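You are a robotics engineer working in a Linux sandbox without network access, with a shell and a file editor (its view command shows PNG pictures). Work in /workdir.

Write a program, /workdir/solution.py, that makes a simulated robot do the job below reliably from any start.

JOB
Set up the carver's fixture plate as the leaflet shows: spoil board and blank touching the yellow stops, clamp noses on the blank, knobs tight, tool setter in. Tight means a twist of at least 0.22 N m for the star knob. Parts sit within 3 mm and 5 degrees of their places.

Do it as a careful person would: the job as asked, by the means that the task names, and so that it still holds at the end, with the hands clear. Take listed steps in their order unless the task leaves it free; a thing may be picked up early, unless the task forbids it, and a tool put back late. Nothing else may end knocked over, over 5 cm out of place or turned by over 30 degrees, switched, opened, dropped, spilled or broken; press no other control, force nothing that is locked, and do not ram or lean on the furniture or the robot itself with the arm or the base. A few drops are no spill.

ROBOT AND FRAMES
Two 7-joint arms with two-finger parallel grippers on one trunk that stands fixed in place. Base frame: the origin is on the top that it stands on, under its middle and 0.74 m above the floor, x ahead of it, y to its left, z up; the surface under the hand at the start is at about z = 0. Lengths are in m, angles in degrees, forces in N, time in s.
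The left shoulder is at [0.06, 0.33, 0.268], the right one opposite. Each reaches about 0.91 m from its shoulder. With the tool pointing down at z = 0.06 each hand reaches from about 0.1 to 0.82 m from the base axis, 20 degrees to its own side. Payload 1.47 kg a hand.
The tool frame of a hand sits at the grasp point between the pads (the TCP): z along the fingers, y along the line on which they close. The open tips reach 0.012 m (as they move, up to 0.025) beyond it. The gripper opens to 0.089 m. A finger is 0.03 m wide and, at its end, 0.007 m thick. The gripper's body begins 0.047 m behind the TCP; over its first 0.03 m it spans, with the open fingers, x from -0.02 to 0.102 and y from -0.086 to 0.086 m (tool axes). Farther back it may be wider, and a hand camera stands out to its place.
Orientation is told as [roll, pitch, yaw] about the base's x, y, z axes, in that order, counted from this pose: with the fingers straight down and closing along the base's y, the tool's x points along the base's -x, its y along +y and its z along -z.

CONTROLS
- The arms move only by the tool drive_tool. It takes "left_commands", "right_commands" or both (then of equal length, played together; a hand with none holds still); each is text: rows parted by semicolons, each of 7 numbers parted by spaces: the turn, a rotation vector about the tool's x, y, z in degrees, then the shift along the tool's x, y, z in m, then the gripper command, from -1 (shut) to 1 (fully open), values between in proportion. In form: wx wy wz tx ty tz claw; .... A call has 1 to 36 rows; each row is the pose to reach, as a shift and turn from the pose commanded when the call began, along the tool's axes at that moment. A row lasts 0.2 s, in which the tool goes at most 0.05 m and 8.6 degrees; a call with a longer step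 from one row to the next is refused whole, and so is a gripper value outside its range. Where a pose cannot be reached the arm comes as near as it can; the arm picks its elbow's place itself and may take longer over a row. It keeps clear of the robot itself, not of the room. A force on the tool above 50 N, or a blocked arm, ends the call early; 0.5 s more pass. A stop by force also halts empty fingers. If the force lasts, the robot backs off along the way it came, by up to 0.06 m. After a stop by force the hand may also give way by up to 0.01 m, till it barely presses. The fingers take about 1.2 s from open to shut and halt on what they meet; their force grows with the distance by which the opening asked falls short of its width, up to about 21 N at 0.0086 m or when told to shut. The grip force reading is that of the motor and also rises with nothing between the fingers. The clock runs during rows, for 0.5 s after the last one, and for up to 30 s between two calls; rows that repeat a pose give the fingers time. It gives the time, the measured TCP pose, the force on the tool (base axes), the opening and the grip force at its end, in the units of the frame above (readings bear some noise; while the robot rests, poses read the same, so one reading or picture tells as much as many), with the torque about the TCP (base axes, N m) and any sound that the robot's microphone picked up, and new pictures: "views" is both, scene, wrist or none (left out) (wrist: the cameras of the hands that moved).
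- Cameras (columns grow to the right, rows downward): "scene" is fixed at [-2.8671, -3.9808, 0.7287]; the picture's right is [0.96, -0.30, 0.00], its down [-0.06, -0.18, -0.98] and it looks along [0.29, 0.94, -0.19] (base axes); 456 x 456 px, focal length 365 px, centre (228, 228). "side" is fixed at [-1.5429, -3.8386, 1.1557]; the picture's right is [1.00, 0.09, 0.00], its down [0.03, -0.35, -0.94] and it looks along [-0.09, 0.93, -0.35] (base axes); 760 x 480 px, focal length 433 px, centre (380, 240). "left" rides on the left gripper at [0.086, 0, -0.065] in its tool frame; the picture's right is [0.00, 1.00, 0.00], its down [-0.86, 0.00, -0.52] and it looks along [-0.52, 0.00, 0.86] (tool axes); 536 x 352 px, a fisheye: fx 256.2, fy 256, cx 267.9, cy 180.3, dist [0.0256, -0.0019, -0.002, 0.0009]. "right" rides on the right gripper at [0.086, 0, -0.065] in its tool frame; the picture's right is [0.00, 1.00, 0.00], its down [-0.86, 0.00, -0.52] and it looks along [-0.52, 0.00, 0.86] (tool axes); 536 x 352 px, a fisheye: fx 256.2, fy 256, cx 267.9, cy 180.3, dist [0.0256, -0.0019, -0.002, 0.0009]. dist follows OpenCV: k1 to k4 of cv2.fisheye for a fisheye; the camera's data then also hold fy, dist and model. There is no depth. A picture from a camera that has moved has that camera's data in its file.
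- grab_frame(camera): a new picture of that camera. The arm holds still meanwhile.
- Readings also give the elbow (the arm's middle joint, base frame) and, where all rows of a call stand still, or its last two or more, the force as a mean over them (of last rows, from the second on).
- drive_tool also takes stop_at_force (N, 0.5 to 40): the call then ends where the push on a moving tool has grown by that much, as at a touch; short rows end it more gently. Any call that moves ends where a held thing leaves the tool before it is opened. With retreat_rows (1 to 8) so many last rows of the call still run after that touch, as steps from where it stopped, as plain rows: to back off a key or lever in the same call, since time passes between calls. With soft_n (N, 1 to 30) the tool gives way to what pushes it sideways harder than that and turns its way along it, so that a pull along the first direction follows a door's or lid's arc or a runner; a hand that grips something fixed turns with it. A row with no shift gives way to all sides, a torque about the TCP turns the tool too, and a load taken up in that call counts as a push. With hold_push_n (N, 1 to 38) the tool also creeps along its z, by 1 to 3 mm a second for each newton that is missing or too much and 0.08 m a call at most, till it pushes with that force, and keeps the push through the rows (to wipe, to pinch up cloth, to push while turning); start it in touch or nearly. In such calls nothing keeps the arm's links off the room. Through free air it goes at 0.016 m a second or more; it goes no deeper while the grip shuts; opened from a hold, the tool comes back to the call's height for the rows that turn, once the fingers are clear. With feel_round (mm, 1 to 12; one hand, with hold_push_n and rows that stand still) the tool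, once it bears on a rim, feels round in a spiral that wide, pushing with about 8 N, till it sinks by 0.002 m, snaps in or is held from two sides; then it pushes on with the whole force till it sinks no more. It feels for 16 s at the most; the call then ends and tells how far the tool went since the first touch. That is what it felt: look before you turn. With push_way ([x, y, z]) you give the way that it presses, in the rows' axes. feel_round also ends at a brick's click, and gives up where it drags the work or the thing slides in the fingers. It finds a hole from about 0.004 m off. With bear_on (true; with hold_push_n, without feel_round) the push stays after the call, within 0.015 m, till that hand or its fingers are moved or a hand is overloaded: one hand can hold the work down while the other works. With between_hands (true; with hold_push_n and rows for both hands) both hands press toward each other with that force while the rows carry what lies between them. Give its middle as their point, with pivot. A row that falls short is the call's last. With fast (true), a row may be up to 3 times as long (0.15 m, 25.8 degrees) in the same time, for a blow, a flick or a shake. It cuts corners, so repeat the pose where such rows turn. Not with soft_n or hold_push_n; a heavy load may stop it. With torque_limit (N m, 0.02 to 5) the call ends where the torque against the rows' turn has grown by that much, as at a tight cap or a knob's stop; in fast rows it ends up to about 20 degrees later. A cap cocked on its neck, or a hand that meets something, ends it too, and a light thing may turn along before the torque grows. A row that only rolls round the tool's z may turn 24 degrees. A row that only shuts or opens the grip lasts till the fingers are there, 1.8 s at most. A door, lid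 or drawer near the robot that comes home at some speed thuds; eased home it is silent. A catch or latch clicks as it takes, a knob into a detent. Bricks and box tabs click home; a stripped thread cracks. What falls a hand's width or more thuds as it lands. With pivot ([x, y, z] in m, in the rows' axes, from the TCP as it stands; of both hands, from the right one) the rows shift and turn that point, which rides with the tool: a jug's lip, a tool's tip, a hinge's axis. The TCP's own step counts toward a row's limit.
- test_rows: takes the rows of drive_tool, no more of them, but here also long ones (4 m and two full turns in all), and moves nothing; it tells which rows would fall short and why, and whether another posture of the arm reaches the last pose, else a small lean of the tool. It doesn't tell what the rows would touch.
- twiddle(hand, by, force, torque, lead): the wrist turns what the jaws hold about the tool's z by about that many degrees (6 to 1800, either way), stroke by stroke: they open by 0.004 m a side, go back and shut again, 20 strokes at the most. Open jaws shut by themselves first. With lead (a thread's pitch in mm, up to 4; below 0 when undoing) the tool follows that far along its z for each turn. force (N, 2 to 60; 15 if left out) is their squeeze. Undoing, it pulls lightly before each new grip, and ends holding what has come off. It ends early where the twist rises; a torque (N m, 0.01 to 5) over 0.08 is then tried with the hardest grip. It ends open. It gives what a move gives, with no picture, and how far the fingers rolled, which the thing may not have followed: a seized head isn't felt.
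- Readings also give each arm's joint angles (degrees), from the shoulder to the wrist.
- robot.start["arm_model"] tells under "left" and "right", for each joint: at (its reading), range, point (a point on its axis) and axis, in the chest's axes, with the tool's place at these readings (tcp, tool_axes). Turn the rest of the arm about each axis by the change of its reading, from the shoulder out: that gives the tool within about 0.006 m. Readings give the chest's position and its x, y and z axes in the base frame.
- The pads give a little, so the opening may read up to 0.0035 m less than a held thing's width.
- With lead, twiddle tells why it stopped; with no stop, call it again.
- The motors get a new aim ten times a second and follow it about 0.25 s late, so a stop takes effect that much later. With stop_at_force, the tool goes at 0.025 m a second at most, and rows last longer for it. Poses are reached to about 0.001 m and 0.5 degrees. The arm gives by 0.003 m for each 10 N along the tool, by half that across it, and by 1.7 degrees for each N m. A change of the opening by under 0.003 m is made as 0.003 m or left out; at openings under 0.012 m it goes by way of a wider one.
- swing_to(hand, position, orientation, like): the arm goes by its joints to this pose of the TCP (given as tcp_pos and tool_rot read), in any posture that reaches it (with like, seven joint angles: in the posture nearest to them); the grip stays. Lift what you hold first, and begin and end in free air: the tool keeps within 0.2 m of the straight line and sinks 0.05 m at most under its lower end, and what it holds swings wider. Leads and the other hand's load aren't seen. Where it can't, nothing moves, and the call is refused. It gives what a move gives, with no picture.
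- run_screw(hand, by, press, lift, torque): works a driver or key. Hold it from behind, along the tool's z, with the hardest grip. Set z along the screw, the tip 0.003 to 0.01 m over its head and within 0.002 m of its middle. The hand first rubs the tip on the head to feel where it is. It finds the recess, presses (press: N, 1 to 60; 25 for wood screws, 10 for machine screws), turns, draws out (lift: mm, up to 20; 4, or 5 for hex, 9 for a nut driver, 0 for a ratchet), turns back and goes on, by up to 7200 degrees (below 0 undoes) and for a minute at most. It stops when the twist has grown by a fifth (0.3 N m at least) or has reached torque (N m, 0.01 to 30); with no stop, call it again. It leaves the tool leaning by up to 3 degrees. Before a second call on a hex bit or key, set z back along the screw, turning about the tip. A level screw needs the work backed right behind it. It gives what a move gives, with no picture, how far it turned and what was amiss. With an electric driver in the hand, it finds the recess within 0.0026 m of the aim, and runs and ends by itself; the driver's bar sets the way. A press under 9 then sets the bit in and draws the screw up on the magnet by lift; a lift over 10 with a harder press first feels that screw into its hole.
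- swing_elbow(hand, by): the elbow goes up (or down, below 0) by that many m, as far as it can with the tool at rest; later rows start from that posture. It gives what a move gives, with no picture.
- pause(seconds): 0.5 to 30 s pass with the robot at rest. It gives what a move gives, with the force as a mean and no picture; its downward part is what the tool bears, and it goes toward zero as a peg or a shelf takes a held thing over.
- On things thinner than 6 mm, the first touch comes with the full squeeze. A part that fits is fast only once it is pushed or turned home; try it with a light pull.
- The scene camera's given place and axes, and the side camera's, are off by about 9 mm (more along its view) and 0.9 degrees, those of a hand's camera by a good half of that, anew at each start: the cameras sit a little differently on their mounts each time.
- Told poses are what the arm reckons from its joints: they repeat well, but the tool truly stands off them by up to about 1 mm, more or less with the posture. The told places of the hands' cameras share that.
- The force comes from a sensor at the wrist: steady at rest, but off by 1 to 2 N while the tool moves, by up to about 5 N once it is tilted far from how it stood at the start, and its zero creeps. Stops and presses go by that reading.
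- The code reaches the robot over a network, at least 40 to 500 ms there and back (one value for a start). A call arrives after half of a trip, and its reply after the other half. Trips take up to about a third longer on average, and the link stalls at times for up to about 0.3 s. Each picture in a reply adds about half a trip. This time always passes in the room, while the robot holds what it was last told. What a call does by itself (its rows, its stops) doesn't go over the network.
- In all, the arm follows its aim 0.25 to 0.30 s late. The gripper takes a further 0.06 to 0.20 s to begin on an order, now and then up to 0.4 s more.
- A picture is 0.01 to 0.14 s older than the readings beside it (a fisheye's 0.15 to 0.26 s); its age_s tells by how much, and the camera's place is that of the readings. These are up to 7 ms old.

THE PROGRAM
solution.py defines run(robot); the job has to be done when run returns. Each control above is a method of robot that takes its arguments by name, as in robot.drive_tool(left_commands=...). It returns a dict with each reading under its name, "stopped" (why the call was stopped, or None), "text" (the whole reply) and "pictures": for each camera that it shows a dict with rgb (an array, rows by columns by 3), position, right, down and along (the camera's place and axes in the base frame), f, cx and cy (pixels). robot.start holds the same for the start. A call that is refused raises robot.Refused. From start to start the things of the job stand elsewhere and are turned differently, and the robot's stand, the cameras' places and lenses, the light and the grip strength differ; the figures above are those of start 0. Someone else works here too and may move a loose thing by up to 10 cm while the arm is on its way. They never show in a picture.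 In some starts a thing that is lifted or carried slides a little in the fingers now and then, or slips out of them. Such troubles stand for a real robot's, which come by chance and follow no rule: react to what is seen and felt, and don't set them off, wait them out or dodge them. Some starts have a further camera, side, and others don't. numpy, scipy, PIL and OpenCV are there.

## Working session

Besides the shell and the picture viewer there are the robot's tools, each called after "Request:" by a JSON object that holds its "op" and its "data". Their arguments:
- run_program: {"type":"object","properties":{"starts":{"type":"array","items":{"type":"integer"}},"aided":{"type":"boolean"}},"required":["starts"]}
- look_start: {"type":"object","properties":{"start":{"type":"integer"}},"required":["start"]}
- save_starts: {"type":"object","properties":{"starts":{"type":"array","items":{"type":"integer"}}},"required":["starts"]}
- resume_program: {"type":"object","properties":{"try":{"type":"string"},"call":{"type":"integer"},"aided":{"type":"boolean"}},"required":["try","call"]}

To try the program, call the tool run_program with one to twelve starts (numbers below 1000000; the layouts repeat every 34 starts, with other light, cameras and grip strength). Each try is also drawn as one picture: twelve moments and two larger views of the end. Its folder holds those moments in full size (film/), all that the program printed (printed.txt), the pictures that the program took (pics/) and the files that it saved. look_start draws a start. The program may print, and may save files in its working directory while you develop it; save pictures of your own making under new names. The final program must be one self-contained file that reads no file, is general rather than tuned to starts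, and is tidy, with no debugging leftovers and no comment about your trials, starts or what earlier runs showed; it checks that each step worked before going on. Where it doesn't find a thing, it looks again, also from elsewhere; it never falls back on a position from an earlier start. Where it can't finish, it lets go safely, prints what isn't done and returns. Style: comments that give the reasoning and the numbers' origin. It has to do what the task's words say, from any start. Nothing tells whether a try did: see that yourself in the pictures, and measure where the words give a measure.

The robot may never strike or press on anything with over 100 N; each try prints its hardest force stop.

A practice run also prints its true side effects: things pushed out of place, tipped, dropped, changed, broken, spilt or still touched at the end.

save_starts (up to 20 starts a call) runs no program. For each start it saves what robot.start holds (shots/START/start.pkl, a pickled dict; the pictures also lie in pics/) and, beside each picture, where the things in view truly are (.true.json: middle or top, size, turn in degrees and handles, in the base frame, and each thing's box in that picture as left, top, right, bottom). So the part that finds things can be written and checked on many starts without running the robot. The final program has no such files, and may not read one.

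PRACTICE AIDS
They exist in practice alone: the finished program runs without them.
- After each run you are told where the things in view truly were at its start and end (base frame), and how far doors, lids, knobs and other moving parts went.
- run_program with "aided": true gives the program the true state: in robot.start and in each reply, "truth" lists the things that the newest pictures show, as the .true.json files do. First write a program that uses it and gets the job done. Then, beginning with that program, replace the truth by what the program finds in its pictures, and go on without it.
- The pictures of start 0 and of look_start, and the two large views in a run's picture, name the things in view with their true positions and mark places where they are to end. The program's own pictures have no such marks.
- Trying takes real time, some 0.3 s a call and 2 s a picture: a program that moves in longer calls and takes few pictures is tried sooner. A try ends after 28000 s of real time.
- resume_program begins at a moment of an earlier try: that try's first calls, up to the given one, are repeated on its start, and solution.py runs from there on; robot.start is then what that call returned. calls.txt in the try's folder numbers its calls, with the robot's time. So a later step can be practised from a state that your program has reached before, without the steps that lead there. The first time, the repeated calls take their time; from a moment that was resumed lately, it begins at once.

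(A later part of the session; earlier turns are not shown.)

```bash
cd /workdir && cat src/d_bench.py; cat src/dev.py
```

```text
# ---------------------------------------------------------------------------- knowing the bench

# Beyond this range a pixel is wider than 1.8 mm, too coarse for a stop's outline.
SIGHT = 0.46
# One pose suits a view clearly better than another if its misfit is lower by this much.
CLEARLY = 0.12
# How far a fitted part may seem off its place (see RESTING), and how far the job lets it be.
SEATED = np.array([0.0002, 0.0002, 0.0001, 0.002, 0.002, 0.003])
MOST_OFF, MOST_TURNED = 0.003, 5
# Once fitted, the two boards have one outline. Pins and setter then stand on rings of their own
# colour, so they are told by their bright top faces, inside the chamfers.
STACKED = {BLANK: BLANK.looking([slab(0.18, 0.056, STACK) - SPOIL.height * Z])}
TOPS = {shape: shape.looking([lathe((radius, shape.height))])
        for shape, radius in ((STOP, 0.0068), (POST, 0.0098), (SETTER, 0.009))}
BALL = lathe(*((np.cos(a), np.sin(a)) for a in np.radians([-75, -45, -15, 15, 45, 75]))) * 1.1


class Bench:
    """What is known of the things on the bench, and the looking that keeps it up to date."""

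    def __init__(self, robot):
        self.room = Room()
        self.arms = left, right = [Arm(robot, side, self.room) for side in ("left", "right")]
        left.other, right.other = right, left
        self.uprights = np.vstack([MAST, left.chain.column, right.chain.column])
        self.screens = [BALL * ball[3] + ball[:3] for ball in MAST]
        self.screens += [body + arm.chain.shoulder * (1, 1, 0) for body in COLUMN_BODIES for arm in self.arms]
        self.arm = left
        self.plate = None
        self.parts = []
        self.overviews = []

    def loose(self, shape):
        return [part for part in self.parts if part.shape is shape and part.place is None and part.held is None]

    def movable(self):
        return [part for shape in SHAPES if shape is not BLOCK for part in self.loose(shape)]

    def lying_on(self, part):
        """The loose parts that rest on a part or hang over it."""
        outline = np.vstack(part.bodies)
        return [other for other in self.movable() if other.middle[2] > part.middle[2] + 0.002
                and beyond(outline, apply(other.T, other.shape.skin)).min() < 0.001]

    def missing(self, shape):
        return shape.count - sum(part.shape is shape for part in self.parts)

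    def set_plate(self, plate):
        self.plate = plate
        for part in self.parts:
            if part.place is not None:
                part.T = plate @ part.place

    def on_plate(self, point):
        return (abs(apply(inv(self.plate), point)[:2]) < PLATE_BODY[:, :2].max(0)).all()

    def relief(self, without=None):
        bodies = [apply(self.plate, body) for body in (PLATE_BODY, *STUD_BODIES)]
        return Relief(bodies + [body for part in self.parts if part is not without for body in part.bodies])

    def send(self, arm, q, opening=None):
        """Bring an arm to a posture; only one arm is ever out over the bench."""
        arm.other.retire()
        self.arm = arm
        if arm.plate is not None:
            self.set_plate(arm.plate)
        if opening is not None and opening < arm.aim:
            arm.set_opening(opening)
        arm.travel(q)
        if opening is not None and opening > arm.aim:
            arm.set_opening(opening)

    def look(self):
        """A picture from where the working hand is, with all that hides the bench marked."""
        view = self.arm.picture()
        view.clear &= ~view.cover(self.screens)
        if self.room.leaflet is not None and self.arm.plate is not None:
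            self.paint(view)
        return view

    def look_at(self, point, distance, unlike=()):
        """Aim a camera at a point, from another side than those of the views in unlike.

        Where none can be aimed, the view is the one from where the hand happens to be.
        """
        tools, costs = [], []
        for yaw, pitch, further in itertools.product(range(0, 360, 30), (0, 20, -20), (0, 0.05, 0.12)):
            tool = tool_pose((0, 0, 0), yaw, pitch)
            camera = tool @ CAMERA_MOUNT
            tool[:3, 3] = point - camera[:3, 3] - (distance + further) * camera[:3, 2]
            ray = point - np.outer(np.linspace(0.05, distance, 8), camera[:3, 2])
            tools.append(tool)
            costs.append(15 * further + 0.5 * (pitch < 0) + 2 * (min(self.room.gap(ray).min(), ball_gap(ray, self.uprights).min()) < 0.02)
                         + sum(3 * ramp(angle(camera[:2, 2], view.T[:2, 2]), 100, 20) for view in unlike))
        options = []
        for arm in self.arms:
            postures, reach = arm.reach(tools, arm.opening, arm.load)
            options += [(cost + 0.6 * (arm is not self.arm), arm, q) for cost, q in zip(reach + costs, postures)]
        for _, arm, q in sorted((option for option in options if np.isfinite(option[0])), key=lambda option: option[0])[:3]:
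            try:
                self.send(arm, q)
                break
            except Trouble as trouble:
                print(f"Looking from elsewhere: {trouble}.")
        return self.look()

    def measure_room(self):
        """Walls stand where the bench's colour ends; the leaflet stands behind the plate."""
        origin = np.array([0.3, 0, 0]) if self.plate is None else self.plate[:3, 3] * (1, 1, 0)
        left = bench_edge(self.overviews, origin, Y, np.linspace(-0.15, 0.3, 40))
        front = bench_edge(self.overviews, origin, X, np.r_[np.linspace(-0.5, -0.3, 20), np.linspace(0.3, 0.5, 20)])
        if left is not None:
            self.room.left = origin[1] + left - 0.005
        if front is not None:
            self.room.front = origin[0] + front - 0.005
        if self.plate is not None:
            self.room.leaflet = find_leaflet(self.overviews, self.plate)

    def get_bearings(self):
        """Find the walls, the plate and the leaflet, and calibrate both hand cameras on the plate."""
        self.overviews = [arm.view() for arm in self.arms]
        self.measure_room()
        self.plate = find_plate(self.overviews)
        for y in (0.1, -0.1, 0.3, -0.3, 0.0):
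            if self.plate is None:
                self.overviews.append(self.look_at(np.array([0.3, y, 0]), 0.45, unlike=self.overviews[-1:]))
                self.plate = find_plate(self.overviews[-1:])
        if self.plate is None:
            raise Trouble("the fixture plate is nowhere to be seen")
        self.measure_room()
        for arm in self.arms[::-1]:
            self.calibrate_camera(arm)
        self.measure_room()
        self.overviews = []

    def calibrate_camera(self, arm):
        """Only the last joint turns between the views, so the arm's own error stays the same."""
        for height in (0.14, 0.17, 0.2):
            tools = [tool_pose(apply(self.plate, [-0.01, 0, height]), yaw) for yaw in range(0, 360, 45)]
            postures, costs = arm.reach(tools, FULL_OPENING)
            views = []
            for roll in np.radians([-135, -45, 45, 135]) if np.isfinite(costs.min()) else ():
                self.send(arm, np.r_[postures[costs.argmin(), :6], roll])
                views.append(self.look())
            mount, plate, error = calibrate(views, self.plate)
            if error < 0.6:
                for view in self.overviews + views:
                    if view.side == arm.side:
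                        view.set_mount(mount)
                arm.mount, arm.plate = mount, plate
                self.set_plate(plate)
                self.overviews += views
                return
        raise Trouble(f"the {arm.side} camera cannot make out the plate's rings")

    def annotate(self, view):
        """Mark the leaflet, what lies off the bench, and the plate with its painted rings."""
        view.clear &= ~view.cover([apply(self.room.leaflet, LEAFLET_BODY)], 2)
        x, y, _ = view.ground(np.dstack(np.indices(view.clear.shape)[::-1]), 0).transpose(2, 0, 1)
        # The plate stands in the middle of the bench's width, and the robot at its near edge.
        view.clear &= (x > -0.07) & (x < self.room.front) & (abs(y - self.plate[1, 3]) < self.room.left - self.plate[1, 3])
        self.paint(view)

    def paint(self, view):
        view.on_bench &= ~view.cover([apply(self.plate, PLATE_BODY)], 3)
        for shape in (STOP, POST, SETTER):
            rings = [apply(self.plate, lathe((radius + 0.001, 0)) + (*xy, 0)) for xy, radius, colour in RINGS if colour is shape]
            view.painted[shape] = view.cover(rings, 2)

    def levels(self, view, uv, shape):
        """The heights of the flat tops on which a part seen at a pixel may rest."""
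        tops = [apply(self.plate, PLATE_BODY)]
        tops += [np.vstack(part.bodies) for part in self.parts if part.place is not None
                 or (part.shape in WOODS and shape not in WOODS and part.held is None)]
        levels = []
        for corners in sorted(tops, key=lambda corners: -corners[:, 2].max()):
            level = corners[:, 2].max()
            outside = beyond(corners, view.ground(uv, level + 0.01))
            if outside < min(shape.radius / 2, 0.02):
                levels.append(level)
            if outside < -0.008:
                return levels
        return levels + [0]

    def sightings(self, view, colour, settled):
        """The parts of one colour that a view shows, apart from the settled ones."""
        left_over = (view.mask(colour[0]) > 0.5) & view.usable(colour[0])
        left_over &= ~view.cover([body for part in settled for body in part.bodies], 4)
        left_over = cv2.morphologyEx(left_over.astype(np.uint8), cv2.MORPH_OPEN, disc(1)) > 0
        found, patches = [], blobs(left_over, 25)
        while patches and len(found) < 4:
            patch, middle = patches.pop(0)
            distance = norm(view.ground(middle, 0.015) - view.eye)
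            # Seen end on, the slimmest part still fills a sixth of its bounding circle.
            filled = patch.sum() / (np.pi * (view.focal[0] * colour[0].radius / distance) ** 2)
            if distance > SIGHT or not 0.07 < filled < 2.5:
                continue
            # Wood is told by its tint against the bench, unless the hand has just put it there.
            known = [part.shape for part in self.parts if part.shape in colour and part.picked and part not in settled
                     and beyond(np.vstack(part.bodies), view.ground(middle, part.middle[2])) < 0]
            shape = colour[0] if colour is not WOODS else known[0] if known else view.wood_kind(patch)
            guesses = guess_poses(view, shape, patch, self.levels(view, middle, shape))
            part = Part(shape, guesses, [view]) if guesses else None
            # The plate's holes and the shade under the clamps can pass for parts, but only roughly.
            if part and part.shown_in(view) and part.misfit < (0.4 if self.on_plate(part.middle) else 0.7):
                found.append(part)
                patches += blobs(patch & ~view.cover(part.bodies, 4), 25)
        return found

    def digest(self, view, focus=None):
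        """Bring the list of parts up to date with a view; focus is measured afresh in any case."""
        self.annotate(view)
        for colour in COLOURS:
            settled, open_to_change, gone = [], [], []
            for part in (part for part in self.parts if part.shape in colour):
                seen, coloured = view.agreement(part.shape, part.T)
                distance = norm(part.middle - view.eye)
                better = distance < 0.85 * part.range or len(part.views) < 2 or coloured < 0.6
                if part.place is not None or part.held is not None:
                    settled.append(part)
                elif seen > 0.6 and coloured < 0.25 and distance < SIGHT:
                    gone.append(part)
                else:
                    (open_to_change if part is focus or (seen > 0.7 and better) else settled).append(part)
            for new in self.sightings(view, colour, settled):
                # It is a known part if it lies where that one does, or else if that one has vanished.
                same = ([part for part in open_to_change if beyond(np.vstack(part.bodies), new.middle) < 0.012]
                        or [part for part in gone if part.shape is new.shape])
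                if same:
                    old = min(same, key=lambda part: norm(part.middle - new.middle))
                    old.take_in(new)
                    (gone if old in gone else open_to_change).remove(old)
                else:
                    self.parts.append(new)
            self.parts = [part for part in self.parts if part not in gone]
            for shape in colour:
                while self.missing(shape) < 0:
                    self.parts.remove(max(self.loose(shape), key=lambda part: part.misfit + part.range))

    def showing(self, part, T, view):
        """A view with all marked that may hide a part in a pose.

        A body cannot hide the part if a plane has it on one side, and part and camera on the other.
        """
        own = np.vstack([apply(T, part.shape.corners), view.eye])
        if part.place is not None:
            own = own[own[:, 2] > self.plate[2, 3] - 0.001]
        others = [body for other in self.parts if other is not part for body in other.bodies]
        others += [apply(self.plate, body) for body in (PLATE_BODY, *STUD_BODIES)]
        hiding = [body for body in others if not ((body.min(0) > own.max(0) - 0.001) | (body.max(0) < own.min(0) + 0.001)).any()]
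        view = copy.copy(view)
        view.clear = view.clear & ~view.cover(hiding, 2)
        return view

    def measure(self, part, view):
        """A fitted part's place and its pose as one view has them, and the misfit; None if too little shows."""
        place = plate_seen_from(view, self.plate, part.middle) @ inv(self.plate) @ part.T
        shape, view = {**STACKED, **TOPS}.get(part.shape, part.shape), self.showing(part, place, view)
        view.painted = {}
        seen, coloured = view.agreement(shape, place)
        if seen < 0.5 or norm(part.middle - view.eye) > 0.3:
            return None
        if part.shape in TOPS:
            return place, *fit(shape, place, [view], SEATED * (15, 15, 1, 1, 1, 1), searches=(6, 4, 3, 2), colour=ANY)
        T, misfit = fit(shape, place, [view], searches=(10, 6, 3, 3))
        return place, T, misfit if coloured > 0.3 else 1

    def astray(self, part, view):
        """Whether a view shows a fitted part off its place (None if it shows too little), and its pose there."""
        measured = self.measure(part, view)
        if measured is None:
            return None, part.T
        place, T, misfit = measured
        turned = np.degrees(norm(rotation_between(T, place)))
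        dev("   check", part.shape.name, f"misfit {misfit:.2f} off {norm((T - place)[:2, 3]) * 1000:.1f} turned {turned:.1f}")
        return bool(misfit > 0.6 or norm((T - place)[:2, 3]) > MOST_OFF or turned > MOST_TURNED), T

    def against_stops(self, board, stops):
        """The widest gap between a board and a stop, and the most that a stop leans; zeros if no view shows it.

        A stop's top that stands further off its hole than the play allows tells the lean, to about a degree.
        """
        views = []
        for _ in range(4):
            views.append(self.look_at(board.middle, 0.2, unlike=views) if views else self.look())
            measured = [self.measure(part, views[-1]) for part in (board, *stops)]
            if all(result is not None and result[2] < 0.45 for result in measured):
                board.T, gaps, leans = measured[0][1], [], []
                for hole, top, _ in measured[1:]:
                    off = (top - hole)[:2, 3]
                    foot = hole[:2, 3] + unit(off) * min(norm(off), PLAY)
                    gaps.append(beyond(np.vstack(board.bodies), foot) - STOP.corners[:, 0].max())
                    leans.append(np.degrees((norm(off) - PLAY) / (STOP.height - SPIGOT)))
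                dev("   stops", np.array(gaps) * 1000, np.array(leans))
                return max(gaps), max(leans)
        return 0, 0

    def inspect(self, part):
        """Look at a part from close by and from other sides, until its pose is beyond doubt."""
        taken = part.views[-1:]
        for _ in range(3):
            taken.append(self.look_at(part.middle, 0.2, unlike=taken))
            self.digest(taken[-1], part)
            if part not in self.parts or part.certain:
                return

    def survey(self, wanted=SHAPES, first=()):
        """Look over the bench, first from afar and then closer from other sides, until all is found."""
        y = self.plate[1, 3]
        spots = [(0.5, y + 0.33), (0.17, y + 0.33), (0.12, y), (0.52, y), (0.5, y - 0.33), (0.17, y - 0.33)]
        if self.arm.side == "right":
            spots.reverse()
        spots = [*first, *spots]
        taken = [[] for _ in spots]
        for distance in (0.33, 0.26, 0.3):
            for spot, views in zip(spots, taken):
                if not any(self.missing(shape) for shape in wanted):
                    return
                views.append(self.look_at(np.array([*spot[:2], 0]), distance, unlike=views))
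                self.digest(views[-1])


# ======================================================================= DEV ONLY
import pickle, time, traceback, zlib
_real_run = run
LOG = []
OUT = []
import builtins
_print = builtins.print
def print(*a): OUT.append(' '.join(map(str, a)) + '\n')
def _slim(r):
    r = dict(r)
    r['pictures'] = {k: {**v, 'rgb': cv2.imencode('.png', np.asarray(v['rgb']))[1].tobytes()} for k, v in (r.get('pictures') or {}).items() if k in ('left', 'right')}
    return r
class Spy:
    def __init__(s, robot):
        s.r = robot; s.start = robot.start; s.Refused = robot.Refused
        LOG.append(('start', {}, _slim(robot.start)))
    def __getattr__(s, name):
        def f(**kw):
            try: r = getattr(s.r, name)(**kw)
            except s.Refused as e:
                LOG.append((name, kw, str(e))); print(f'[{len(LOG)-1}] REFUSED', name, e); raise
            LOG.append((name, kw, _slim(r)))
            for k in r:
                if 'leant' in k or 'sound' in k or 'heard' in k: print(f'[{len(LOG)-1}] !!!', k, r[k] if 'leant' not in k else '')
            if name == 'swing_to':
                d = np.abs(np.array(r[kw['hand'] + '_joint angles']) - kw['like']).max()
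                if d > 25: print(f'[{len(LOG)-1}] swing off by {d:.1f} deg')
            return r
        return f
def run(robot):
    t0 = time.process_time()
    try: _real_run(Spy(robot))
    except Exception: print(traceback.format_exc()[-1500:])
    pickle.dump(LOG, open('log.pkl', 'wb'))
    print(f'calls {len(LOG)} cpu {time.process_time()-t0:.0f}')
    open('dev.txt', 'w').write(''.join(OUT))
    _print(''.join(l for l in OUT if not l.startswith('[') or '!!!' in l or 'REFUSED' in l)[-1500:])
def dev(*a):
    print(f'[{len(LOG)-1}]', *[np.round(x, 4 if np.abs(x).max() < 0.7 and np.ndim(x) == 0 else 2 if np.abs(x).max() > 0.7 else 3) if isinstance(x, (float, np.ndarray)) else x for x in a])

_survey = Bench.survey
def _snap(b, *a):
    _survey(b, *a)
    if not a:
        pickle.dump(dict(plate=b.plate, room=vars(b.room), arms=[(x.mount, x.plate) for x in b.arms], parts=[(p.shape.name, p.T, p.misfit) for p in b.parts]), open('bench.pkl', 'wb'))
        dev('surveyed; missing', {s.name: b.missing(s) for s in SHAPES if b.missing(s)})
Bench.survey = _snap
def TRUE(part):
    for _, _, r in LOG[::-1]:
        if isinstance(r, dict) and r.get('truth'):
            c = [t for t in r['truth'] if part.shape.name.split()[-1] in t['name'] and norm(part.middle - t['centre']) < 0.05]
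            if c:
                t = min(c, key=lambda t: norm(part.middle - t['centre']))
                return f"TRUE err {np.round((part.middle - t['centre']) * 1000, 1)} lean {part.lean:.0f}/{t.get('tilt')}"
    return ''
```

```bash
cd /workdir && cat src/e_plans.py; cat x_drop.py
```

```text
# -------------------------------------------------------------------------------- planning grasps

# The tool's tilt about its closing axis. Past these limits the camera (below zero) or the
# gripper's back comes within 15 mm of the bench; they differ by 90, enough to stand a pin up.
TILTS = (-60, -45, -30, -15, 15, 30, 45, 60)
LEAST_TILT, MOST_TILT = -33, 63
PAD = np.array(list(itertools.product(np.linspace(-PAD_HALF_WIDTH, PAD_HALF_WIDTH, 33), [0], np.linspace(-0.036, 0, 37))))
# A part that is stood up stays so after a fall this short; one that is laid down may fall twice as far.
MOST_FALL = 0.011

Grasp = collections.namedtuple("Grasp", "tool held width")
Way = collections.namedtuple("Way", "cost arm tool opening posture")


def workable(tool):
    """Whether the fingers close about level and the hand leans no more than it may."""
    tilt = np.degrees(np.arctan2(tool[2, 0], -tool[2, 2]))
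    return abs(tool[2, 1]) < 0.43 and LEAST_TILT < tilt < MOST_TILT


def grasps(shape, T, tilts, cramped=False):
    """The ways to pinch a part in a pose, tilted from whichever of its own axes points down the most.

    cramped: also far from its middle or by its ends, and with the pads' leading edge only just past the point held.
    """
    pinches = [pinch for pinch in shape.pinches if cramped or (abs(pinch[2][0]) < 0.026 and pinch[1] < 0.06)]
    if shape.spin < 180 and abs(T[2, 2]) < 0.99:
        T = T @ turn(Z, np.degrees(np.arctan2(T[2, 1], T[2, 0])))
    spins = range(0, 180, shape.spin) if abs(T[2, 2]) > 0.85 else [0]
    for spin, (axis, width, point, depth), sign, tilt in itertools.product(spins, pinches, (1, -1), tilts):
        frame = T @ turn(Z, spin)
        down = min((side * other for other in (X, Y, Z) if other @ axis == 0 for side in (1, -1)),
                   key=lambda direction: frame[2, :3] @ direction)
        across = np.cross(sign * axis, down)
        hand = pose(np.c_[across, sign * axis, down]) @ turn(Y, tilt)
        if not workable(frame @ hand):
            continue
        # The pads' lowest corner stays 1.5 mm above the floor; the point to hold lies midway across them.
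        pad = apply(hand, PAD + tip_reach(width) * Z)
        lowest, room = (pad @ down).max(), apply(frame, point)[2] - shape.lowest(T) - 0.0015
        # Along a lying round part or on its ends, the pads have enough of it when they only just reach the point.
        pasts = [max(0.006, 0.35 * width)] + [0.002 * axis[2]] * bool(shape.spin < 180 and not down[2])
        leads = [(side * across, past) for side in (1, -1) if side * tilt >= 0 for past in pasts]
        for lead, past in leads if cramped else [(0 * across, 0)]:
            leading = pad[pad @ lead > (pad @ lead).max() - 0.0002]
            level = lowest - np.clip(max(depth, lowest - (leading @ down).max()), 0.0005, max(room, 0.0005))
            section = pad[abs(pad @ down - level) < 0.001]
            spot = section.mean(0)
            spot += lead * max(((section - spot) @ lead).max() - past, 0)
            hand[:3, 3] = point - spot - (level - spot @ down) * down
            inside, body = apply(inv(hand), shape.skin)[:, None], hand_boxes(width)[8:]
            if not ((inside > body[:, 0] - 0.005) & (inside < body[:, 1] + 0.005)).all(2).any():
                yield Grasp(frame @ hand, inv(hand), width)


def ways(arms, tools, widths, relief, slacks, load=NO_LOAD):
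    """For each tool pose, the ways in which arms can come down on it with the fingers apart.

    The cost rises as the room beside the fingers, or the slack between them and the part, shrinks.
    """
    roomy = collections.defaultdict(dict)
    for n, (tool, width) in enumerate(zip(tools, widths)):
        options = []
        for slack in slacks if workable(tool) else ():
            opening = min(round(width + 2 * slack, 4), FULL_OPENING)
            margin = relief.margin(apply(tool, hand_skin(width, opening)))
            if margin:
                options.append((0.0015 / margin + 0.002 / max(slack, 0.001) + 0.012 * angle(tool[:3, 2], -Z), opening))
        if options:
            roomy[min(options)[1]][n] = min(options)[0]
    found = [[] for _ in tools]
    for arm, (opening, costs) in itertools.product(arms, roomy.items()):
        for n, posture, more in zip(costs, *arm.reach([tools[n] for n in costs], opening, load)):
            if np.isfinite(more):
                found[n].append(Way(costs[n] + more, arm, tools[n], opening, posture))
    return found


def releases(grasp, goals):
    """(tool pose, fall) for each goal in which a grasped part can be let go.

    Where a tilted pad's corner reaches lower than the part, the part is let fall that little way.
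    """
    tools = np.reshape(goals, (-1, 4, 4)) @ inv(grasp.held)
    falls = np.maximum(0.0015 - carry(tools, hand_corners(grasp.width)[:64])[..., 2].min(1), 0)
    return [(shift(fall * Z) @ tool, fall) for goal, tool, fall in zip(goals, tools, falls)
            if workable(tool) and fall < MOST_FALL * (2 - abs(goal[2, 2]))]


def plan_delivery(arm, shape, grasp, goals, relief, square=False):
    """The best way to set a grasped part down in one of the goal poses, or None.

    square: the tool's axis has to be the part's, as for turning a knob.
    """
    if square and (angle(grasp.held[:3, 2], -Z) > 4 or norm(grasp.held[:2, 3]) > 0.0025):
        return None
    options = releases(grasp, goals)
    found = ways([arm], [tool for tool, _ in options], [grasp.width] * len(options), relief, [0.004], apply(grasp.held, shape.corners))
    found = [way._replace(cost=way.cost + 100 * fall) for (_, fall), some in zip(options, found) for way in some]
    return min(found, key=lambda way: way.cost, default=None)


def plan_move(bench, part, goals, twist, square=False, anyhow=False):
    """The cheapest (way to pick, grasp) from which the part can go to one of the goals, or None.

    A plumb hand is preferred to a tilted one; anyhow: failing both, a cramped grasp will do.
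    twist: the most by which the upper arm may be twisted.
    """
    relief = bench.relief(without=part)
    deliveries = {}
    for tilts, cramped in [((0,), False), (TILTS, False)] + [((0, *TILTS), True)] * anyhow:
        options = list(grasps(part.shape, part.T, tilts, cramped))
        found = ways(bench.arms, [grasp.tool for grasp in options], [grasp.width for grasp in options],
                     relief, (0.008, 0.005, 0.003))
        picks = [(way.cost + 0.25 * (way.arm is not bench.arm) + 5 * abs(inv(grasp.held)[0, 3]), way, grasp)
                 for grasp, some in zip(options, found) for way in some if abs(way.posture[2]) < twist]
        best = (np.inf, None)
        for cost, way, grasp in sorted(picks, key=lambda pick: pick[0]):
            if cost + 0.8 > best[0]:
                break
            # Grasps that differ only by the part's symmetry are delivered alike.
            key = (way.arm, *grasp.held[:3, 2 * (part.shape.spin < 180):].round(4).flat)
            if key not in deliveries:
                deliveries[key] = plan_delivery(way.arm, part.shape, grasp, goals, relief, square)
            if deliveries[key] is not None and cost + deliveries[key].cost < best[0]:
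                best = (cost + deliveries[key].cost, (way, grasp))
        if best[1]:
            return best[1]
    return None


def attitudes(shape, T):
    """The ways to set a part down that bring it nearer to upright, best first, and then the way it lies."""
    halfway = [ON_END] if shape is CLAMP else [ON_END, inv(ON_END)]
    return [[UPRIGHT]] + [halfway] * bool(T[2, 2] < 0.5) + [[pose(T[:3, :3])]] * bool(T[2, 2] < 0.9)


def bare(bench, relief, points, level=0):
    """How far points lie from everything that stands higher than a level, and from the bench's borders."""
    low = (relief.height <= 2000 * level).astype(np.uint8)
    things = cv2.distanceTransform(low, cv2.DIST_L2, 5)[relief.cells(points)] / 1000
    return np.min([things, bench.room.gap(points), ball_gap(points, bench.uprights), points[..., 0] - 0.03], 0)


def lay_bys(bench, part, turns):
    """Poses for a part on bare spots of the bench; unless upright, it is so turned that a hand can tip it further."""
    shape, relief = part.shape, bench.relief(without=part)
    spots = np.array(list(itertools.product(np.arange(0.14, 0.62, 0.02), bench.plate[1, 3] + np.arange(-0.5, 0.51, 0.02), [0.03])))
    # The hand needs 0.05 m more room beside tall things than the part does.
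    tall = np.minimum(bench.room.gap(spots), ball_gap(spots, bench.uprights))
    room = np.min([bare(bench, relief, spots), tall - 0.05, np.full(len(spots), shape.radius + 0.07)], 0)
    handy = np.max([ramp(abs(norm(spots[:, :2] - arm.chain.shoulder[:2], axis=1) - 0.42), 0.2, 0.1) for arm in bench.arms], 0)
    # Not where it lies or has lain, since something made those places awkward.
    away = cdist(spots, [apply(T, shape.middle) for T in (part.T, *part.picked)]).min(1)
    scores = np.where((room > 0.04) & (handy > 0) & (away > 0.05), room + 0.05 * handy - 0.04 * away, 0)
    poses = []
    for _ in range(6):
        spot = spots[scores.argmax()]
        scores[norm(spots - spot, axis=1) < 0.12] = 0
        poses += [shape.resting(turn(Z, yaw) @ turned, spot, 0) for turned in turns for yaw in range(0, 360, 30)]
    poses = list(itertools.compress(poses, bare(bench, relief, carry(np.array(poses), shape.skin)).min(1) > 0.018))
    onward = []
    for n, T in ((n, T) for n, T in enumerate(poses) if T[2, 2] < 0.3):
        nearer = [shape.resting(turned, (0, 0), 0) for turned in attitudes(shape, T)[int(T[2, 2] < -0.3)]]
        onward += [(n, grasp) for grasp in grasps(shape, T, (-30, 60), shape is CLAMP) if releases(grasp, nearer)]
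    found = ways(bench.arms, [grasp.tool for _, grasp in onward], [grasp.width for _, grasp in onward], relief, [0.008])
    plain = {n for (n, _), some in zip(onward, found) for way in some if abs(way.posture[2]) < PLAIN_TWIST}
    return [poses[n] for n in sorted(plain)] or poses


def plan_drag(bench, part):
    """For a part with no room for the fingers beside it: (way, move) to drag it into the open by its top."""
    others = bench.relief(without=part)
    body = apply(part.T, part.shape.skin)
    # A standing pin would topple, and the setter has its button on top.
    if part.shape in (*PINS, SETTER) and part.lean < 45:
        return None
    top = body[body[:, 2] > body[:, 2].max() - 0.001].mean(0)
    tools = [tool_pose(top + tip_reach(0) * Z, yaw) for yaw in range(0, 360, 15)]
    options = sorted(itertools.chain(*ways(bench.arms, tools, [0] * len(tools), others, [0])), key=lambda way: way.cost)
    # A round part on its side is dragged lengthwise if it can be, as it may roll away sideways.
    lengthwise = unit(max(part.T[:3, 2] * (1, 1, 0), part.T[:3, 0] * (0.9, 0.9, 0), key=norm))
    drags = itertools.product((0.03, 0.06, 0.09, 0.12, 0.015), range(0, 360, 45))
    for distance, heading in sorted(drags, key=lambda drag: part.lean > 45 and drag[1] % 180 > 0):
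        move = distance * apply(turn(Z, heading), lengthwise)
        path = [shift(share * move) for share in np.linspace(0, 1, 7)]
        # It may graze what it lies beside, but must come no closer to anything.
        gaps = bare(bench, others, carry(np.array(path), body), body[:, 2].min() + 0.002).min(1)
        if gaps[1:].min() < min(gaps[0], 0.005) or gaps[-1] < 0.002:
            continue
        after = list(grasps(part.shape, path[-1] @ part.T, (0, *TILTS)))
        if any(ways(bench.arms, [grasp.tool for grasp in after], [grasp.width for grasp in after], others, [0.008])):
            for way in options[:6]:
                if all(ways([way.arm], [T @ way.tool for T in path], [0] * len(path), others, [0])):
                    return way, move
    return None
DICE = np.random.default_rng()
DROPPED = collections.Counter()
PLAN = {STOP: 1, POST: 1, CLAMP: 3, KNOB: 3, SETTER: 2, SPOIL: 0, BLANK: 0}
_pick = Handler.pick
def pick(self, part, way, grasp):
    _pick(self, part, way, grasp)
    dev('   picked', TRUE(part))
    if DROPPED[part.shape] < PLAN[part.shape] and (part.lean < 20 or part.shape in PINS) and not getattr(self, 'just', 0) and DICE.random() < 0.8:
        DROPPED[part.shape] += 1
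        self.just = 1
        arm = self.arm
        T = arm.T
        tilt = shift(0.03 * Z) @ T @ turn(Y, DICE.uniform(-25, 25)) @ turn(X, DICE.uniform(-20, 20))
        arm.move(tilt)
        arm.aim = grasp.width + 0.012
        arm.drive(line(arm.T, T @ turn(Z, 10), 0.01))
        arm.set_opening(0)
        arm.move(T)
        print('TEST DROP', part.shape.name)
        raise Trouble('test drop')
Handler.pick = pick
_finish = Job.finish
def finish(self, n):
    self.just = 0
    _finish(self, n)
Job.finish = finish
```

```bash
cd /workdir && cat src/f_job.py
```

```text
# ------------------------------------------------------------------------------- handling a part

# A push that counts as a touch: the force reading is off by up to 2 N while the tool moves.
TOUCH = 4.5
# At rest the reading is steady, and this push will do: both boards slide under 1.5 N.
SNUG = 2
# A push that counts as running into something on a way that should be free.
BUMP = 8
# Near a touch each row goes 1 mm: a stop acts 0.25 s late and the arm gives 0.3 mm for each N.
CREEP = 0.001
# How far a part may be off the planned grip, along and about the tool's axes: just gripped, it
# still stands at the height at which it was seen; once lifted it can slide any way along the pads.
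GRIPPED = np.array([0.003, 0.0003, 0.0002, 0.005, 0.01, 0.005])
FIRM = np.array([0.0002, 0.0003, 0.0002, 0.005, 0.005, 0.005])
SLIDING = np.array([0.001, 0.0003, 0.004, 0.005, 0.1, 0.005])


class Handler:
    """Picks parts up, carries them and sets them down, with whichever arm the plan names.

    part is the one being worked on. Grasps are planned as if a knob were round; spun is the turn
    about its axis from that to where its lobes really are.
    """

    def __init__(self, bench):
        self.bench = bench
        self.part = self.grasp = self.spun = None

    @property
    def arm(self):
        return self.bench.arm

    @property
    def holding(self):
        return self.part is not None and self.part.held is not None

    def descend(self, tool, above):
        """Come down to a little above a tool pose, ready to stop at anything in the way."""
        arm, target = self.arm, shift(above * Z) @ tool
        over = shift(max(arm.T[2, 3] - target[2, 3], 0) * Z) @ target
        if not arm.can_drive([over, tool, over]):
            raise Trouble("the arm cannot come straight down there")
        if arm.drive(line(arm.T, over, 0.01) + line(over, target, 0.005), stop_at_force=BUMP):
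            raise Trouble("the hand met something on its way down")
        if norm((arm.T - target)[:3, 3]) > 0.003:
            raise Trouble("the arm fell short on its way down")

    def lower(self, tool, above, below):
        """Creep down through a tool pose until something is felt; tells how far above it that was."""
        self.arm.move(shift(-below * Z) @ tool, CREEP, shift(above * Z) @ tool, stop_at_force=TOUCH)
        return self.arm.T[2, 3] - tool[2, 3]

    def hold(self, held):
        self.part.held, self.part.T = held, self.arm.T @ held
        self.grasp = self.grasp._replace(held=held)
        self.arm.load = apply(held, self.part.shape.corners)

    def in_hand(self, view, held, leeway, searches=(6, 4, 3, 3)):
        """The held part's pose in the tool frame as a view has it, and the misfit.

        Any change of colour counts as an edge: the hand's shadow and the glare alter the part's own.
        """
        T, misfit = fit(self.part.shape, view.tool @ held @ self.spun, [view], leeway, view.tool[:3, :3], searches, ANY)
        return inv(view.tool) @ T @ inv(self.spun), misfit

    def pick(self, part, way, grasp):
        arm, self.part, self.grasp, self.spun = self.arm, part, grasp, inv(way.tool @ grasp.held) @ part.T
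        self.descend(way.tool, 0.008)
        part.views = []
        arm.move(way.tool, 2 * CREEP, shift(0.008 * Z) @ way.tool, stop_at_force=BUMP)
        if arm.T[2, 3] > way.tool[2, 3] + 0.0025:
            raise Trouble("the fingers met something beside it")
        # The pads centre the part between them; along them it stays where it was.
        expected = shift((inv(arm.T) @ way.tool)[:3, 3] * (1, 0, 1)) @ grasp.held
        arm.set_opening(0)
        # The pads give by up to 3.5 mm, and a knob is 3 mm wider over two opposite lobes.
        if not -0.0045 < arm.opening - grasp.width < 0.0035:
            raise Trouble("the fingers did not close on it")
        view = self.bench.showing(part, arm.T @ expected, arm.picture())
        # A pose well off the expected one has to suit the edges clearly better.
        fits = [self.in_hand(view, shift(x * X) @ expected, GRIPPED) for x in (0, -0.012, -0.006, 0.006, 0.012)]
        held, misfit = min(fits, key=lambda result: result[1] + CLEARLY * (norm((result[0] - expected)[:3, 3]) > 0.004))
        seen, coloured = view.agreement(part.shape, arm.T @ held)
        dev("grip", part.shape.name, arm.side, "tilt", round(angle(way.tool[:3, 2], -Z)), "open", arm.opening, "at", part.middle, "fit", (held - expected)[:3, 3] * 1000, misfit, seen, coloured, "q", np.degrees(arm.q).round().astype(int).tolist())
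        if part.shape is CLAMP:
            dev("   way up", misfit, self.in_hand(view, expected @ ROLLED_OVER, GRIPPED)[1] - misfit, part.T[2, :3], TRUE(part))
        if part.shape is CLAMP and self.in_hand(view, expected @ ROLLED_OVER, GRIPPED)[1] < misfit - CLEARLY / 3:
            part.T = part.T @ ROLLED_OVER
            raise Trouble("it lies the other way up")
        if seen < 0.2:
            held = expected
        elif coloured < 0.3 or (misfit > 0.7 and seen > 0.6) or norm((held - expected)[:3, 3]) > 0.005:
            raise Trouble("it does not sit in the fingers as planned")
        part.picked.append(part.T)
        # The sighting before the grip and the one in it are about equally good.
        self.hold(blend(expected, held, 0.5 * (misfit < 0.5)))
        if arm.move(shift(0.015 * Z) @ arm.T, 0.005, stop_at_force=2 * BUMP):
            self.let_go()
        if not self.holding or arm.rise():
            raise Trouble("it did not come up with the hand")

    def has_slid(self):
        """Take up a new pose in the fingers if it suits the newest picture clearly better."""
        if self.arm.opening < self.grasp.width - 0.006:
            raise Trouble("it has slipped out of the fingers")
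        view = self.arm.view()
        as_before = self.in_hand(view, self.part.held, FIRM, (3, 3))[1]
        starts = [shift([x, 0, z]) @ self.part.held for x, z in ((0, 0), (0, 0.003), (0, 0.006), (0, 0.01), (0.003, 0))]
        held, misfit = min((self.in_hand(view, start, SLIDING) for start in starts), key=lambda result: result[1])
        dev("in hand", (held - self.part.held)[:3, 3] * 1000, np.degrees(rotation_between(self.part.held, held))[1], as_before, misfit, "SLID" * int(misfit < as_before - 0.12))
        if misfit > as_before - CLEARLY:
            return False
        self.hold(held)
        return True

    def carry(self, goals, square=False):
        """Bring the held part over the handiest goal; returns that goal and the view from there."""
        for _ in range(3):
            way = plan_delivery(self.arm, self.part.shape, self.grasp, goals, self.bench.relief(without=self.part), square)
            if way is None:
                raise Trouble("there is no room to set it down as it is held")
            goal = way.tool @ self.part.held
            self.bench.send(self.arm, way.posture)
            view = self.bench.look()
            if not self.has_slid():
                return goal, view
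        raise Trouble("it keeps sliding in the fingers")

    def let_go(self, slack=0.004):
        part = self.part
        part.T = self.arm.T @ part.held
        self.arm.set_opening(self.grasp.width + 2 * slack)
        part.held, self.arm.load, part.views = None, NO_LOAD, []

    def leave(self):
        if self.arm.rise():
            raise Trouble("the hand caught on something as it rose")

    def lay_by(self):
        """Set the held part down on a bare spot, as nearly upright as the grip allows.

        If it has turned in the fingers, it may have to come down askew or just as it hangs.
        """
        arm, part, bench = self.arm, self.part, self.bench
        self.leave()
        askew = [[turn(inv(part.held)[:3, 1], a) for a in (lean, -lean)] for lean in (5, 15, 30)]
        upright, *others = attitudes(part.shape, part.picked[-1])
        for turns in (upright, askew[0], *others, *askew[1:], [TOOL_DOWN @ part.held]):
            goals = lay_bys(bench, part, turns)
            if plan_delivery(arm, part.shape, self.grasp, goals, bench.relief(without=part)):
                break
        tool = self.carry(goals)[0] @ inv(part.held)
        self.descend(tool, 0.006)
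        height = self.lower(tool, 0.006, 0.006)
        dev("lay by", height * 1000, part.middle)
        self.let_go(0.006)
        self.leave()
        bench.digest(bench.look(), part)

    def drag(self, part, way, move):
        """Press on a part's top with the shut fingertips and slide it along."""
        arm = way.arm
        self.bench.send(arm, way.posture, 0)
        self.descend(way.tool, 0.004)
        if self.lower(way.tool, 0.004, 0.004) > -0.0035:
            start = arm.T
            arm.drive(line(start, shift(move) @ start, 0.004), hold_push_n=TOUCH)
            part.T, part.views = shift(move) @ part.T, []
        self.leave()

    def recover(self):
        """After a mishap: put down what is still held, get clear, and look at what lies below."""
        arm, part = self.arm, self.part
        if self.holding and arm.opening > self.grasp.width - 0.006:
            return self.lay_by()
        if self.holding:
            self.bench.parts.remove(part)
            part.held, arm.load = None, NO_LOAD
        if arm.opening > arm.aim + 0.003:
            arm.set_opening(arm.opening + 0.008)
        self.leave()
        arm.set_opening(max(arm.aim, 0.04))
        self.bench.digest(self.bench.look(), part)


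# --------------------------------------------------------------------------------------- the job

Step = collections.namedtuple("Step", "shape place")
# The leaflet's steps in their order, each part with its pose in the plate's frame.
STEPS = ([Step(STOP, shift([*xy, -SPIGOT])) for xy in STOP_HOLES]
         + [Step(SPOIL, turn(Z, 90)), Step(BLANK, shift(SPOIL.height * Z) @ turn(Z, 90))]
         + [Step(POST, shift([*xy, -SPIGOT])) for xy in POST_HOLES]
         + [Step(CLAMP, shift([*xy, STACK]) @ turn(Z, 180 * (xy[0] > 0)) @ shift(-CLAMP_HOLE)) for xy in STUDS]
         + [Step(KNOB, shift([*xy, STACK + CLAMP.height])) for xy in STUDS]
         + [Step(SETTER, shift([*POCKET, -POCKET_DEPTH]))])
# How far above its place a part first meets the rim of its hole or the tip of its stud.
ENTRY = {STOP: SPIGOT, POST: SPIGOT, SETTER: POCKET_DEPTH, CLAMP: STUD_HEIGHT - STACK,
         KNOB: STUD_HEIGHT - STACK - CLAMP.height}
# Offsets to try where a part does not go in: rings no further apart than the fits are loose.
SEARCH = [r * turn(Z, a)[:3, 0] for r, spacing in ((0, 360), (0.0012, 60), (0.0024, 36)) for a in range(0, 360, spacing)]
# The studs' pitch in mm, and a twist with a good margin over the 0.22 N m that counts as tight.
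PITCH, TIGHT = 1.25, 0.3


class Job(Handler):
    def __init__(self, robot):
        super().__init__(Bench(robot))
        self.fitted = [None] * len(STEPS)

    def open_steps(self):
        return [n for n, part in enumerate(self.fitted) if part is None or part.place is None]

    def work(self):
        """Do the first open step until none is left; a step opens again if its part is disturbed."""
        self.bench.get_bearings()
        self.bench.survey()
        tries, upset = collections.Counter(), False
        while self.open_steps():
            n = self.open_steps()[0]
            tries[n] += 1
            if tries[n] > 14:
                raise Trouble(f"the {STEPS[n].shape.name} could not be put in its place")
            try:
                if upset:
                    self.recover()
                    upset = False
                self.attempt(n, tries[n] % 3 == 0)
                for arm in self.bench.arms if n not in self.open_steps() else ():
                    arm.shunned.clear()
            except Trouble as trouble:
                print(f"{STEPS[n].shape.name}: {trouble}.")
                # Whatever the cause, another posture is worth trying next.
                self.arm.shunned.append(self.arm.tried)
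                upset = True

    def attempt(self, n, afresh):
        """A board that lies nearly in its place is only pushed home, unless that has failed twice."""
        step = STEPS[n]
        for part in self.bench.loose(step.shape) if step.shape in BOARDS and not afresh else ():
            off = cdist(apply(part.T, step.shape.corners), apply(self.bench.plate @ step.place, step.shape.corners))
            if off.min(1).max() < 0.012:
                self.part = part
                return self.finish(n)
        return self.seat(n) if self.fetch(step) else self.lay_by()

    def goals(self, step):
        spin = ROUND if step.shape is KNOB else step.shape.spin
        # A board is set down 3 mm short of the stops and then pushed up to them.
        place = shift(-0.003 * (X + Y) * (step.shape in BOARDS)) @ step.place
        return [self.bench.plate @ place @ turn(Z, a) for a in range(0, 360, spin)]

    def choose(self, step):
        """The next move as (part, way, grasp, whether it ends in the step's place).

        A part that cannot go there in one move is first stood on a bare spot; one that cannot
        be picked at all has its neighbours cleared away.
        """
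        bench = self.bench
        footprint = apply(bench.plate @ step.place, step.shape.corners)
        parts = sorted(bench.loose(step.shape), key=lambda part: (not bench.on_plate(part.middle), part is not self.part,
                                                                  part.lean > 30, part.misfit > 0.4))
        if not parts:
            raise Trouble("none is to be seen")
        intruders = [part for part in bench.movable() if beyond(footprint, apply(part.T, part.shape.skin)).min() < 0.004]
        gaps = {part: beyond(np.vstack(part.bodies), apply(parts[0].T, step.shape.skin)).min()
                for part in bench.movable() if part not in parts}
        neighbours = sorted((part for part in gaps if gaps[part] < 0.06), key=gaps.get)
        for twist, in_the_way in ((PLAIN_TWIST, []), (np.inf, neighbours)):
            for part in parts:
                if not bench.lying_on(part) and not set(intruders) - {part}:
                    plan = plan_move(bench, part, self.goals(step), twist, step.shape is KNOB, step.shape in BOARDS)
                    if plan:
                        return part, *plan, True
            for part in [*intruders, *bench.lying_on(parts[0]), *parts, *in_the_way]:
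                for turns in attitudes(part.shape, part.T):
                    plan = not bench.lying_on(part) and plan_move(bench, part, lay_bys(bench, part, turns), twist, anyhow=True)
                    if plan:
                        return part, *plan, False
        self.part = parts[0]
        plan = self.part.certain and plan_drag(bench, self.part)
        if plan:
            dev("drag", self.part.middle, plan[1])
            self.drag(self.part, *plan)
        bench.inspect(self.part)
        raise Trouble("it had to be dragged into the open" if plan else "no hand can get at it")

    def fetch(self, step):
        """Pick up the part that has to move next; tells whether it can go straight to its place."""
        bench = self.bench
        if not bench.loose(step.shape):
            bench.survey([step.shape], [] if self.part is None else [self.part.middle])
        looked_at, inspected = None, []
        for _ in range(8):
            self.part, way, grasp, direct = self.choose(step)
            # Someone may move things while the arm is on its way, so the last look is from close by.
            ready = looked_at is self.part and way.arm is self.arm and norm((way.tool - self.arm.T)[:2, 3]) < 0.03
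            bench.send(way.arm, way.posture, way.opening)
            if ready:
                self.pick(self.part, way, grasp)
                return direct
            bench.digest(bench.look(), self.part)
            if self.part in bench.parts and not self.part.certain and self.part not in inspected:
                bench.inspect(self.part)
                inspected.append(self.part)
            if self.part not in bench.parts:
                raise Trouble("it is no longer where it was")
            looked_at = self.part
        raise Trouble("it does not stay in one place")

    def seat(self, n):
        bench, part, step = self.bench, self.part, STEPS[n]
        goal, view = self.carry(self.goals(step), part.shape is KNOB)
        plate = plate_seen_from(view, bench.plate, goal[:3, 3])
        dev("plate", (plate - bench.plate)[:3, 3] * 1000)
        tool = plate @ inv(bench.plate) @ goal @ inv(part.held)
        if part.shape in BOARDS:
            self.lay_board(tool)
        elif part.shape is KNOB:
            self.screw_down(tool)
        else:
            self.insert(tool, ENTRY[part.shape])
        self.leave()
        self.finish(n)

    def finish(self, n):
        part, place = self.part, STEPS[n].place
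        if part.shape in BOARDS:
            self.push_home(part, place)
        self.fitted[n], part.place, part.T = part, place, self.bench.plate @ place
        self.check(part)

    def insert(self, tool, entry):
        """Feel a pin or the setter into its hole, or a clamp over its stud."""
        self.descend(tool, entry + 0.004)
        for offset in SEARCH:
            aim = shift(offset) @ tool
            height = self.lower(aim, entry + 0.002, 0.003)
            dev("insert", offset * 1000, (self.arm.T - tool)[:3, 3] * 1000, self.arm.force)
            if height < entry / 2:
                return self.let_go()
            self.arm.move(shift((entry + 0.003) * Z) @ aim)
        raise Trouble("it does not go in")

    def lay_board(self, tool):
        self.descend(tool, 0.005)
        height = self.lower(tool, 0.005, 0.004)
        dev("board", (self.arm.T - tool)[:3, 3] * 1000)
        if height > 0.003:
            raise Trouble("it does not come down flat")
        self.let_go()

    def push_home(self, board, place):
        """Push lengthwise, then across with the fingers apart to square the board, until a look shows it home.

        Only the very last push is firm: a board that slides along a stop under load may jump off it.
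        """
        for allowed in (PLAY, 1.5 * PLAY, 2 * PLAY):
            self.push_boards(Y, 0)
            self.push_boards(X, 0.03, firmly=board.shape is BLANK)
            board.T = self.bench.plate @ place
            gap, lean = self.bench.against_stops(board, self.fitted[:len(STOP_HOLES)])
            dev("against", gap * 1000, lean)
            if lean > 3.5:
                raise Trouble("it leans a stop over")
            if gap < allowed:
                return
        raise Trouble("it does not stay against the stops")

    def push_boards(self, direction, opening, firmly=False):
        """Push the boards up to the stops with the fingers' edges; firmly: until the stops push back.

        The stops sit loose in their holes, and a blank that stands 1 mm proud of the spoil board
        leans them over by 6 degrees. So the edges span both boards, with the tips a little ahead.
        """
        bench = self.bench
        home = apply(STEPS[3].place, SPOIL.corners) @ direction
        now = [apply(inv(bench.plate) @ part.T, part.shape.corners) @ direction for part in bench.parts
               if part.shape in BOARDS and bench.on_plate(part.middle)]
        gap = home.min() - np.min([home, *now]) + 0.006
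        edge = bench.plate @ shift((home.min() + PLAY / 2 - gap) * direction + 0.006 * Z) @ turn(np.cross(direction, Z), 3)
        spot = tip_reach(opening) * Z - FINGER_WIDTH / 2 * direction
        tools = [edge @ tool_pose(spot, angle(X, direction) + flip) for flip in (0, 180)]
        options = itertools.chain(*ways(bench.arms, tools, [opening] * 2, bench.relief(), [0]))
        way = min(options, key=lambda way: way.cost + (way.arm is not self.arm), default=None)
        if way is None:
            raise Trouble("there is no room to push it up to the stops")
        arm, along = way.arm, bench.plate[:3, :3] @ direction
        bench.send(arm, way.posture, way.opening)
        self.descend(way.tool, 0)
        idle = arm.feel(0 * along)

        def short():
            return gap + (way.tool - arm.T)[:3, 3] @ along

        arm.move(shift(short() * along) @ arm.T, CREEP, stop_at_force=TOUCH)
        # A stop by force comes late, at some 10 N, so the rest is felt in small steps.
        met = False
        for _ in range(15):
            if not met and (firmly or short() > PLAY / 2):
                met = (idle - arm.feel(0.3 * CREEP * along)) @ along > SNUG
        home = short() < 2 * PLAY and (met or not firmly)
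        dev("push", direction, short() * 1000, gap * 1000, met)
        arm.move(shift(-0.006 * along) @ arm.T)
        self.leave()
        if not home:
            raise Trouble("it does not meet the stops")

    def screw_down(self, tool):
        arm, entry = self.arm, ENTRY[KNOB]
        self.descend(tool, entry + 0.004)
        height = self.lower(tool, entry + 0.004, 0.003 - entry)
        dev("knob on stud", (arm.T - tool)[:3, 3] * 1000, arm.force)
        if abs(height - entry) > 0.0025:
            raise Trouble("it does not meet the stud's tip")
        rolled, travel = 0, 360e3 * entry / PITCH
        while rolled < 1.5 * travel:
            stopped = arm.call("twiddle", hand=arm.side, by=900, lead=PITCH, torque=TIGHT)
            rolled += arm.reply["fingers rolled"]
            dev("twiddle", (arm.T - tool)[:3, 3] * 1000, rolled, stopped, np.degrees(arm.q).round().astype(int).tolist())
            if stopped:
                break
        self.let_go()
        if "torque asked" not in (stopped or ""):
            raise Trouble("it does not get tight")
        if rolled < 0.85 * travel:
            raise Trouble("it got tight before it was down on the clamp")

    def check(self, newest):
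        """Look over the fitted parts; one that two views show astray counts as loose again."""
        bench = self.bench
        if self.arm.aim < 0.04:
            self.arm.set_opening(0.04)
        views = [bench.look()]
        # A knob that has got tight on its stud can be nowhere else.
        for part in [part for part in self.fitted if part is not None and part.place is not None and part.shape is not KNOB]:
            verdict, T = bench.astray(part, views[-1])
            verdicts = [verdict]
            while len(verdicts) < 4 and False not in verdicts and verdicts.count(True) < 2 and (part is newest or True in verdicts):
                views.append(bench.look_at(part.middle, 0.2, unlike=views[-2:]))
                verdict, T = bench.astray(part, views[-1])
                verdicts.append(verdict)
            if verdicts.count(True) >= 2:
                print(f"The {part.shape.name} is not in its place.")
                part.place, part.T = None, T
        bench.digest(views[-1])

    def stand_down(self):
        """Put down what is still held, take both hands clear, and tell what is left undone."""
        for action in [self.recover] * 2 * bool(self.open_steps()) + [arm.retire for arm in self.bench.arms]:
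            try:
                action()
            except Trouble as trouble:
                print(f"While standing down: {trouble}.")
        undone = [STEPS[n].shape.name for n in self.open_steps()]
        print("Not done: " + ", ".join(undone) + "." if undone else "The fixture is set up.")


def run(robot):
    job = Job(robot)
    try:
        job.work()
    except Trouble as trouble:
        print(f"Giving up: {trouble}.")
    job.stand_down()
```

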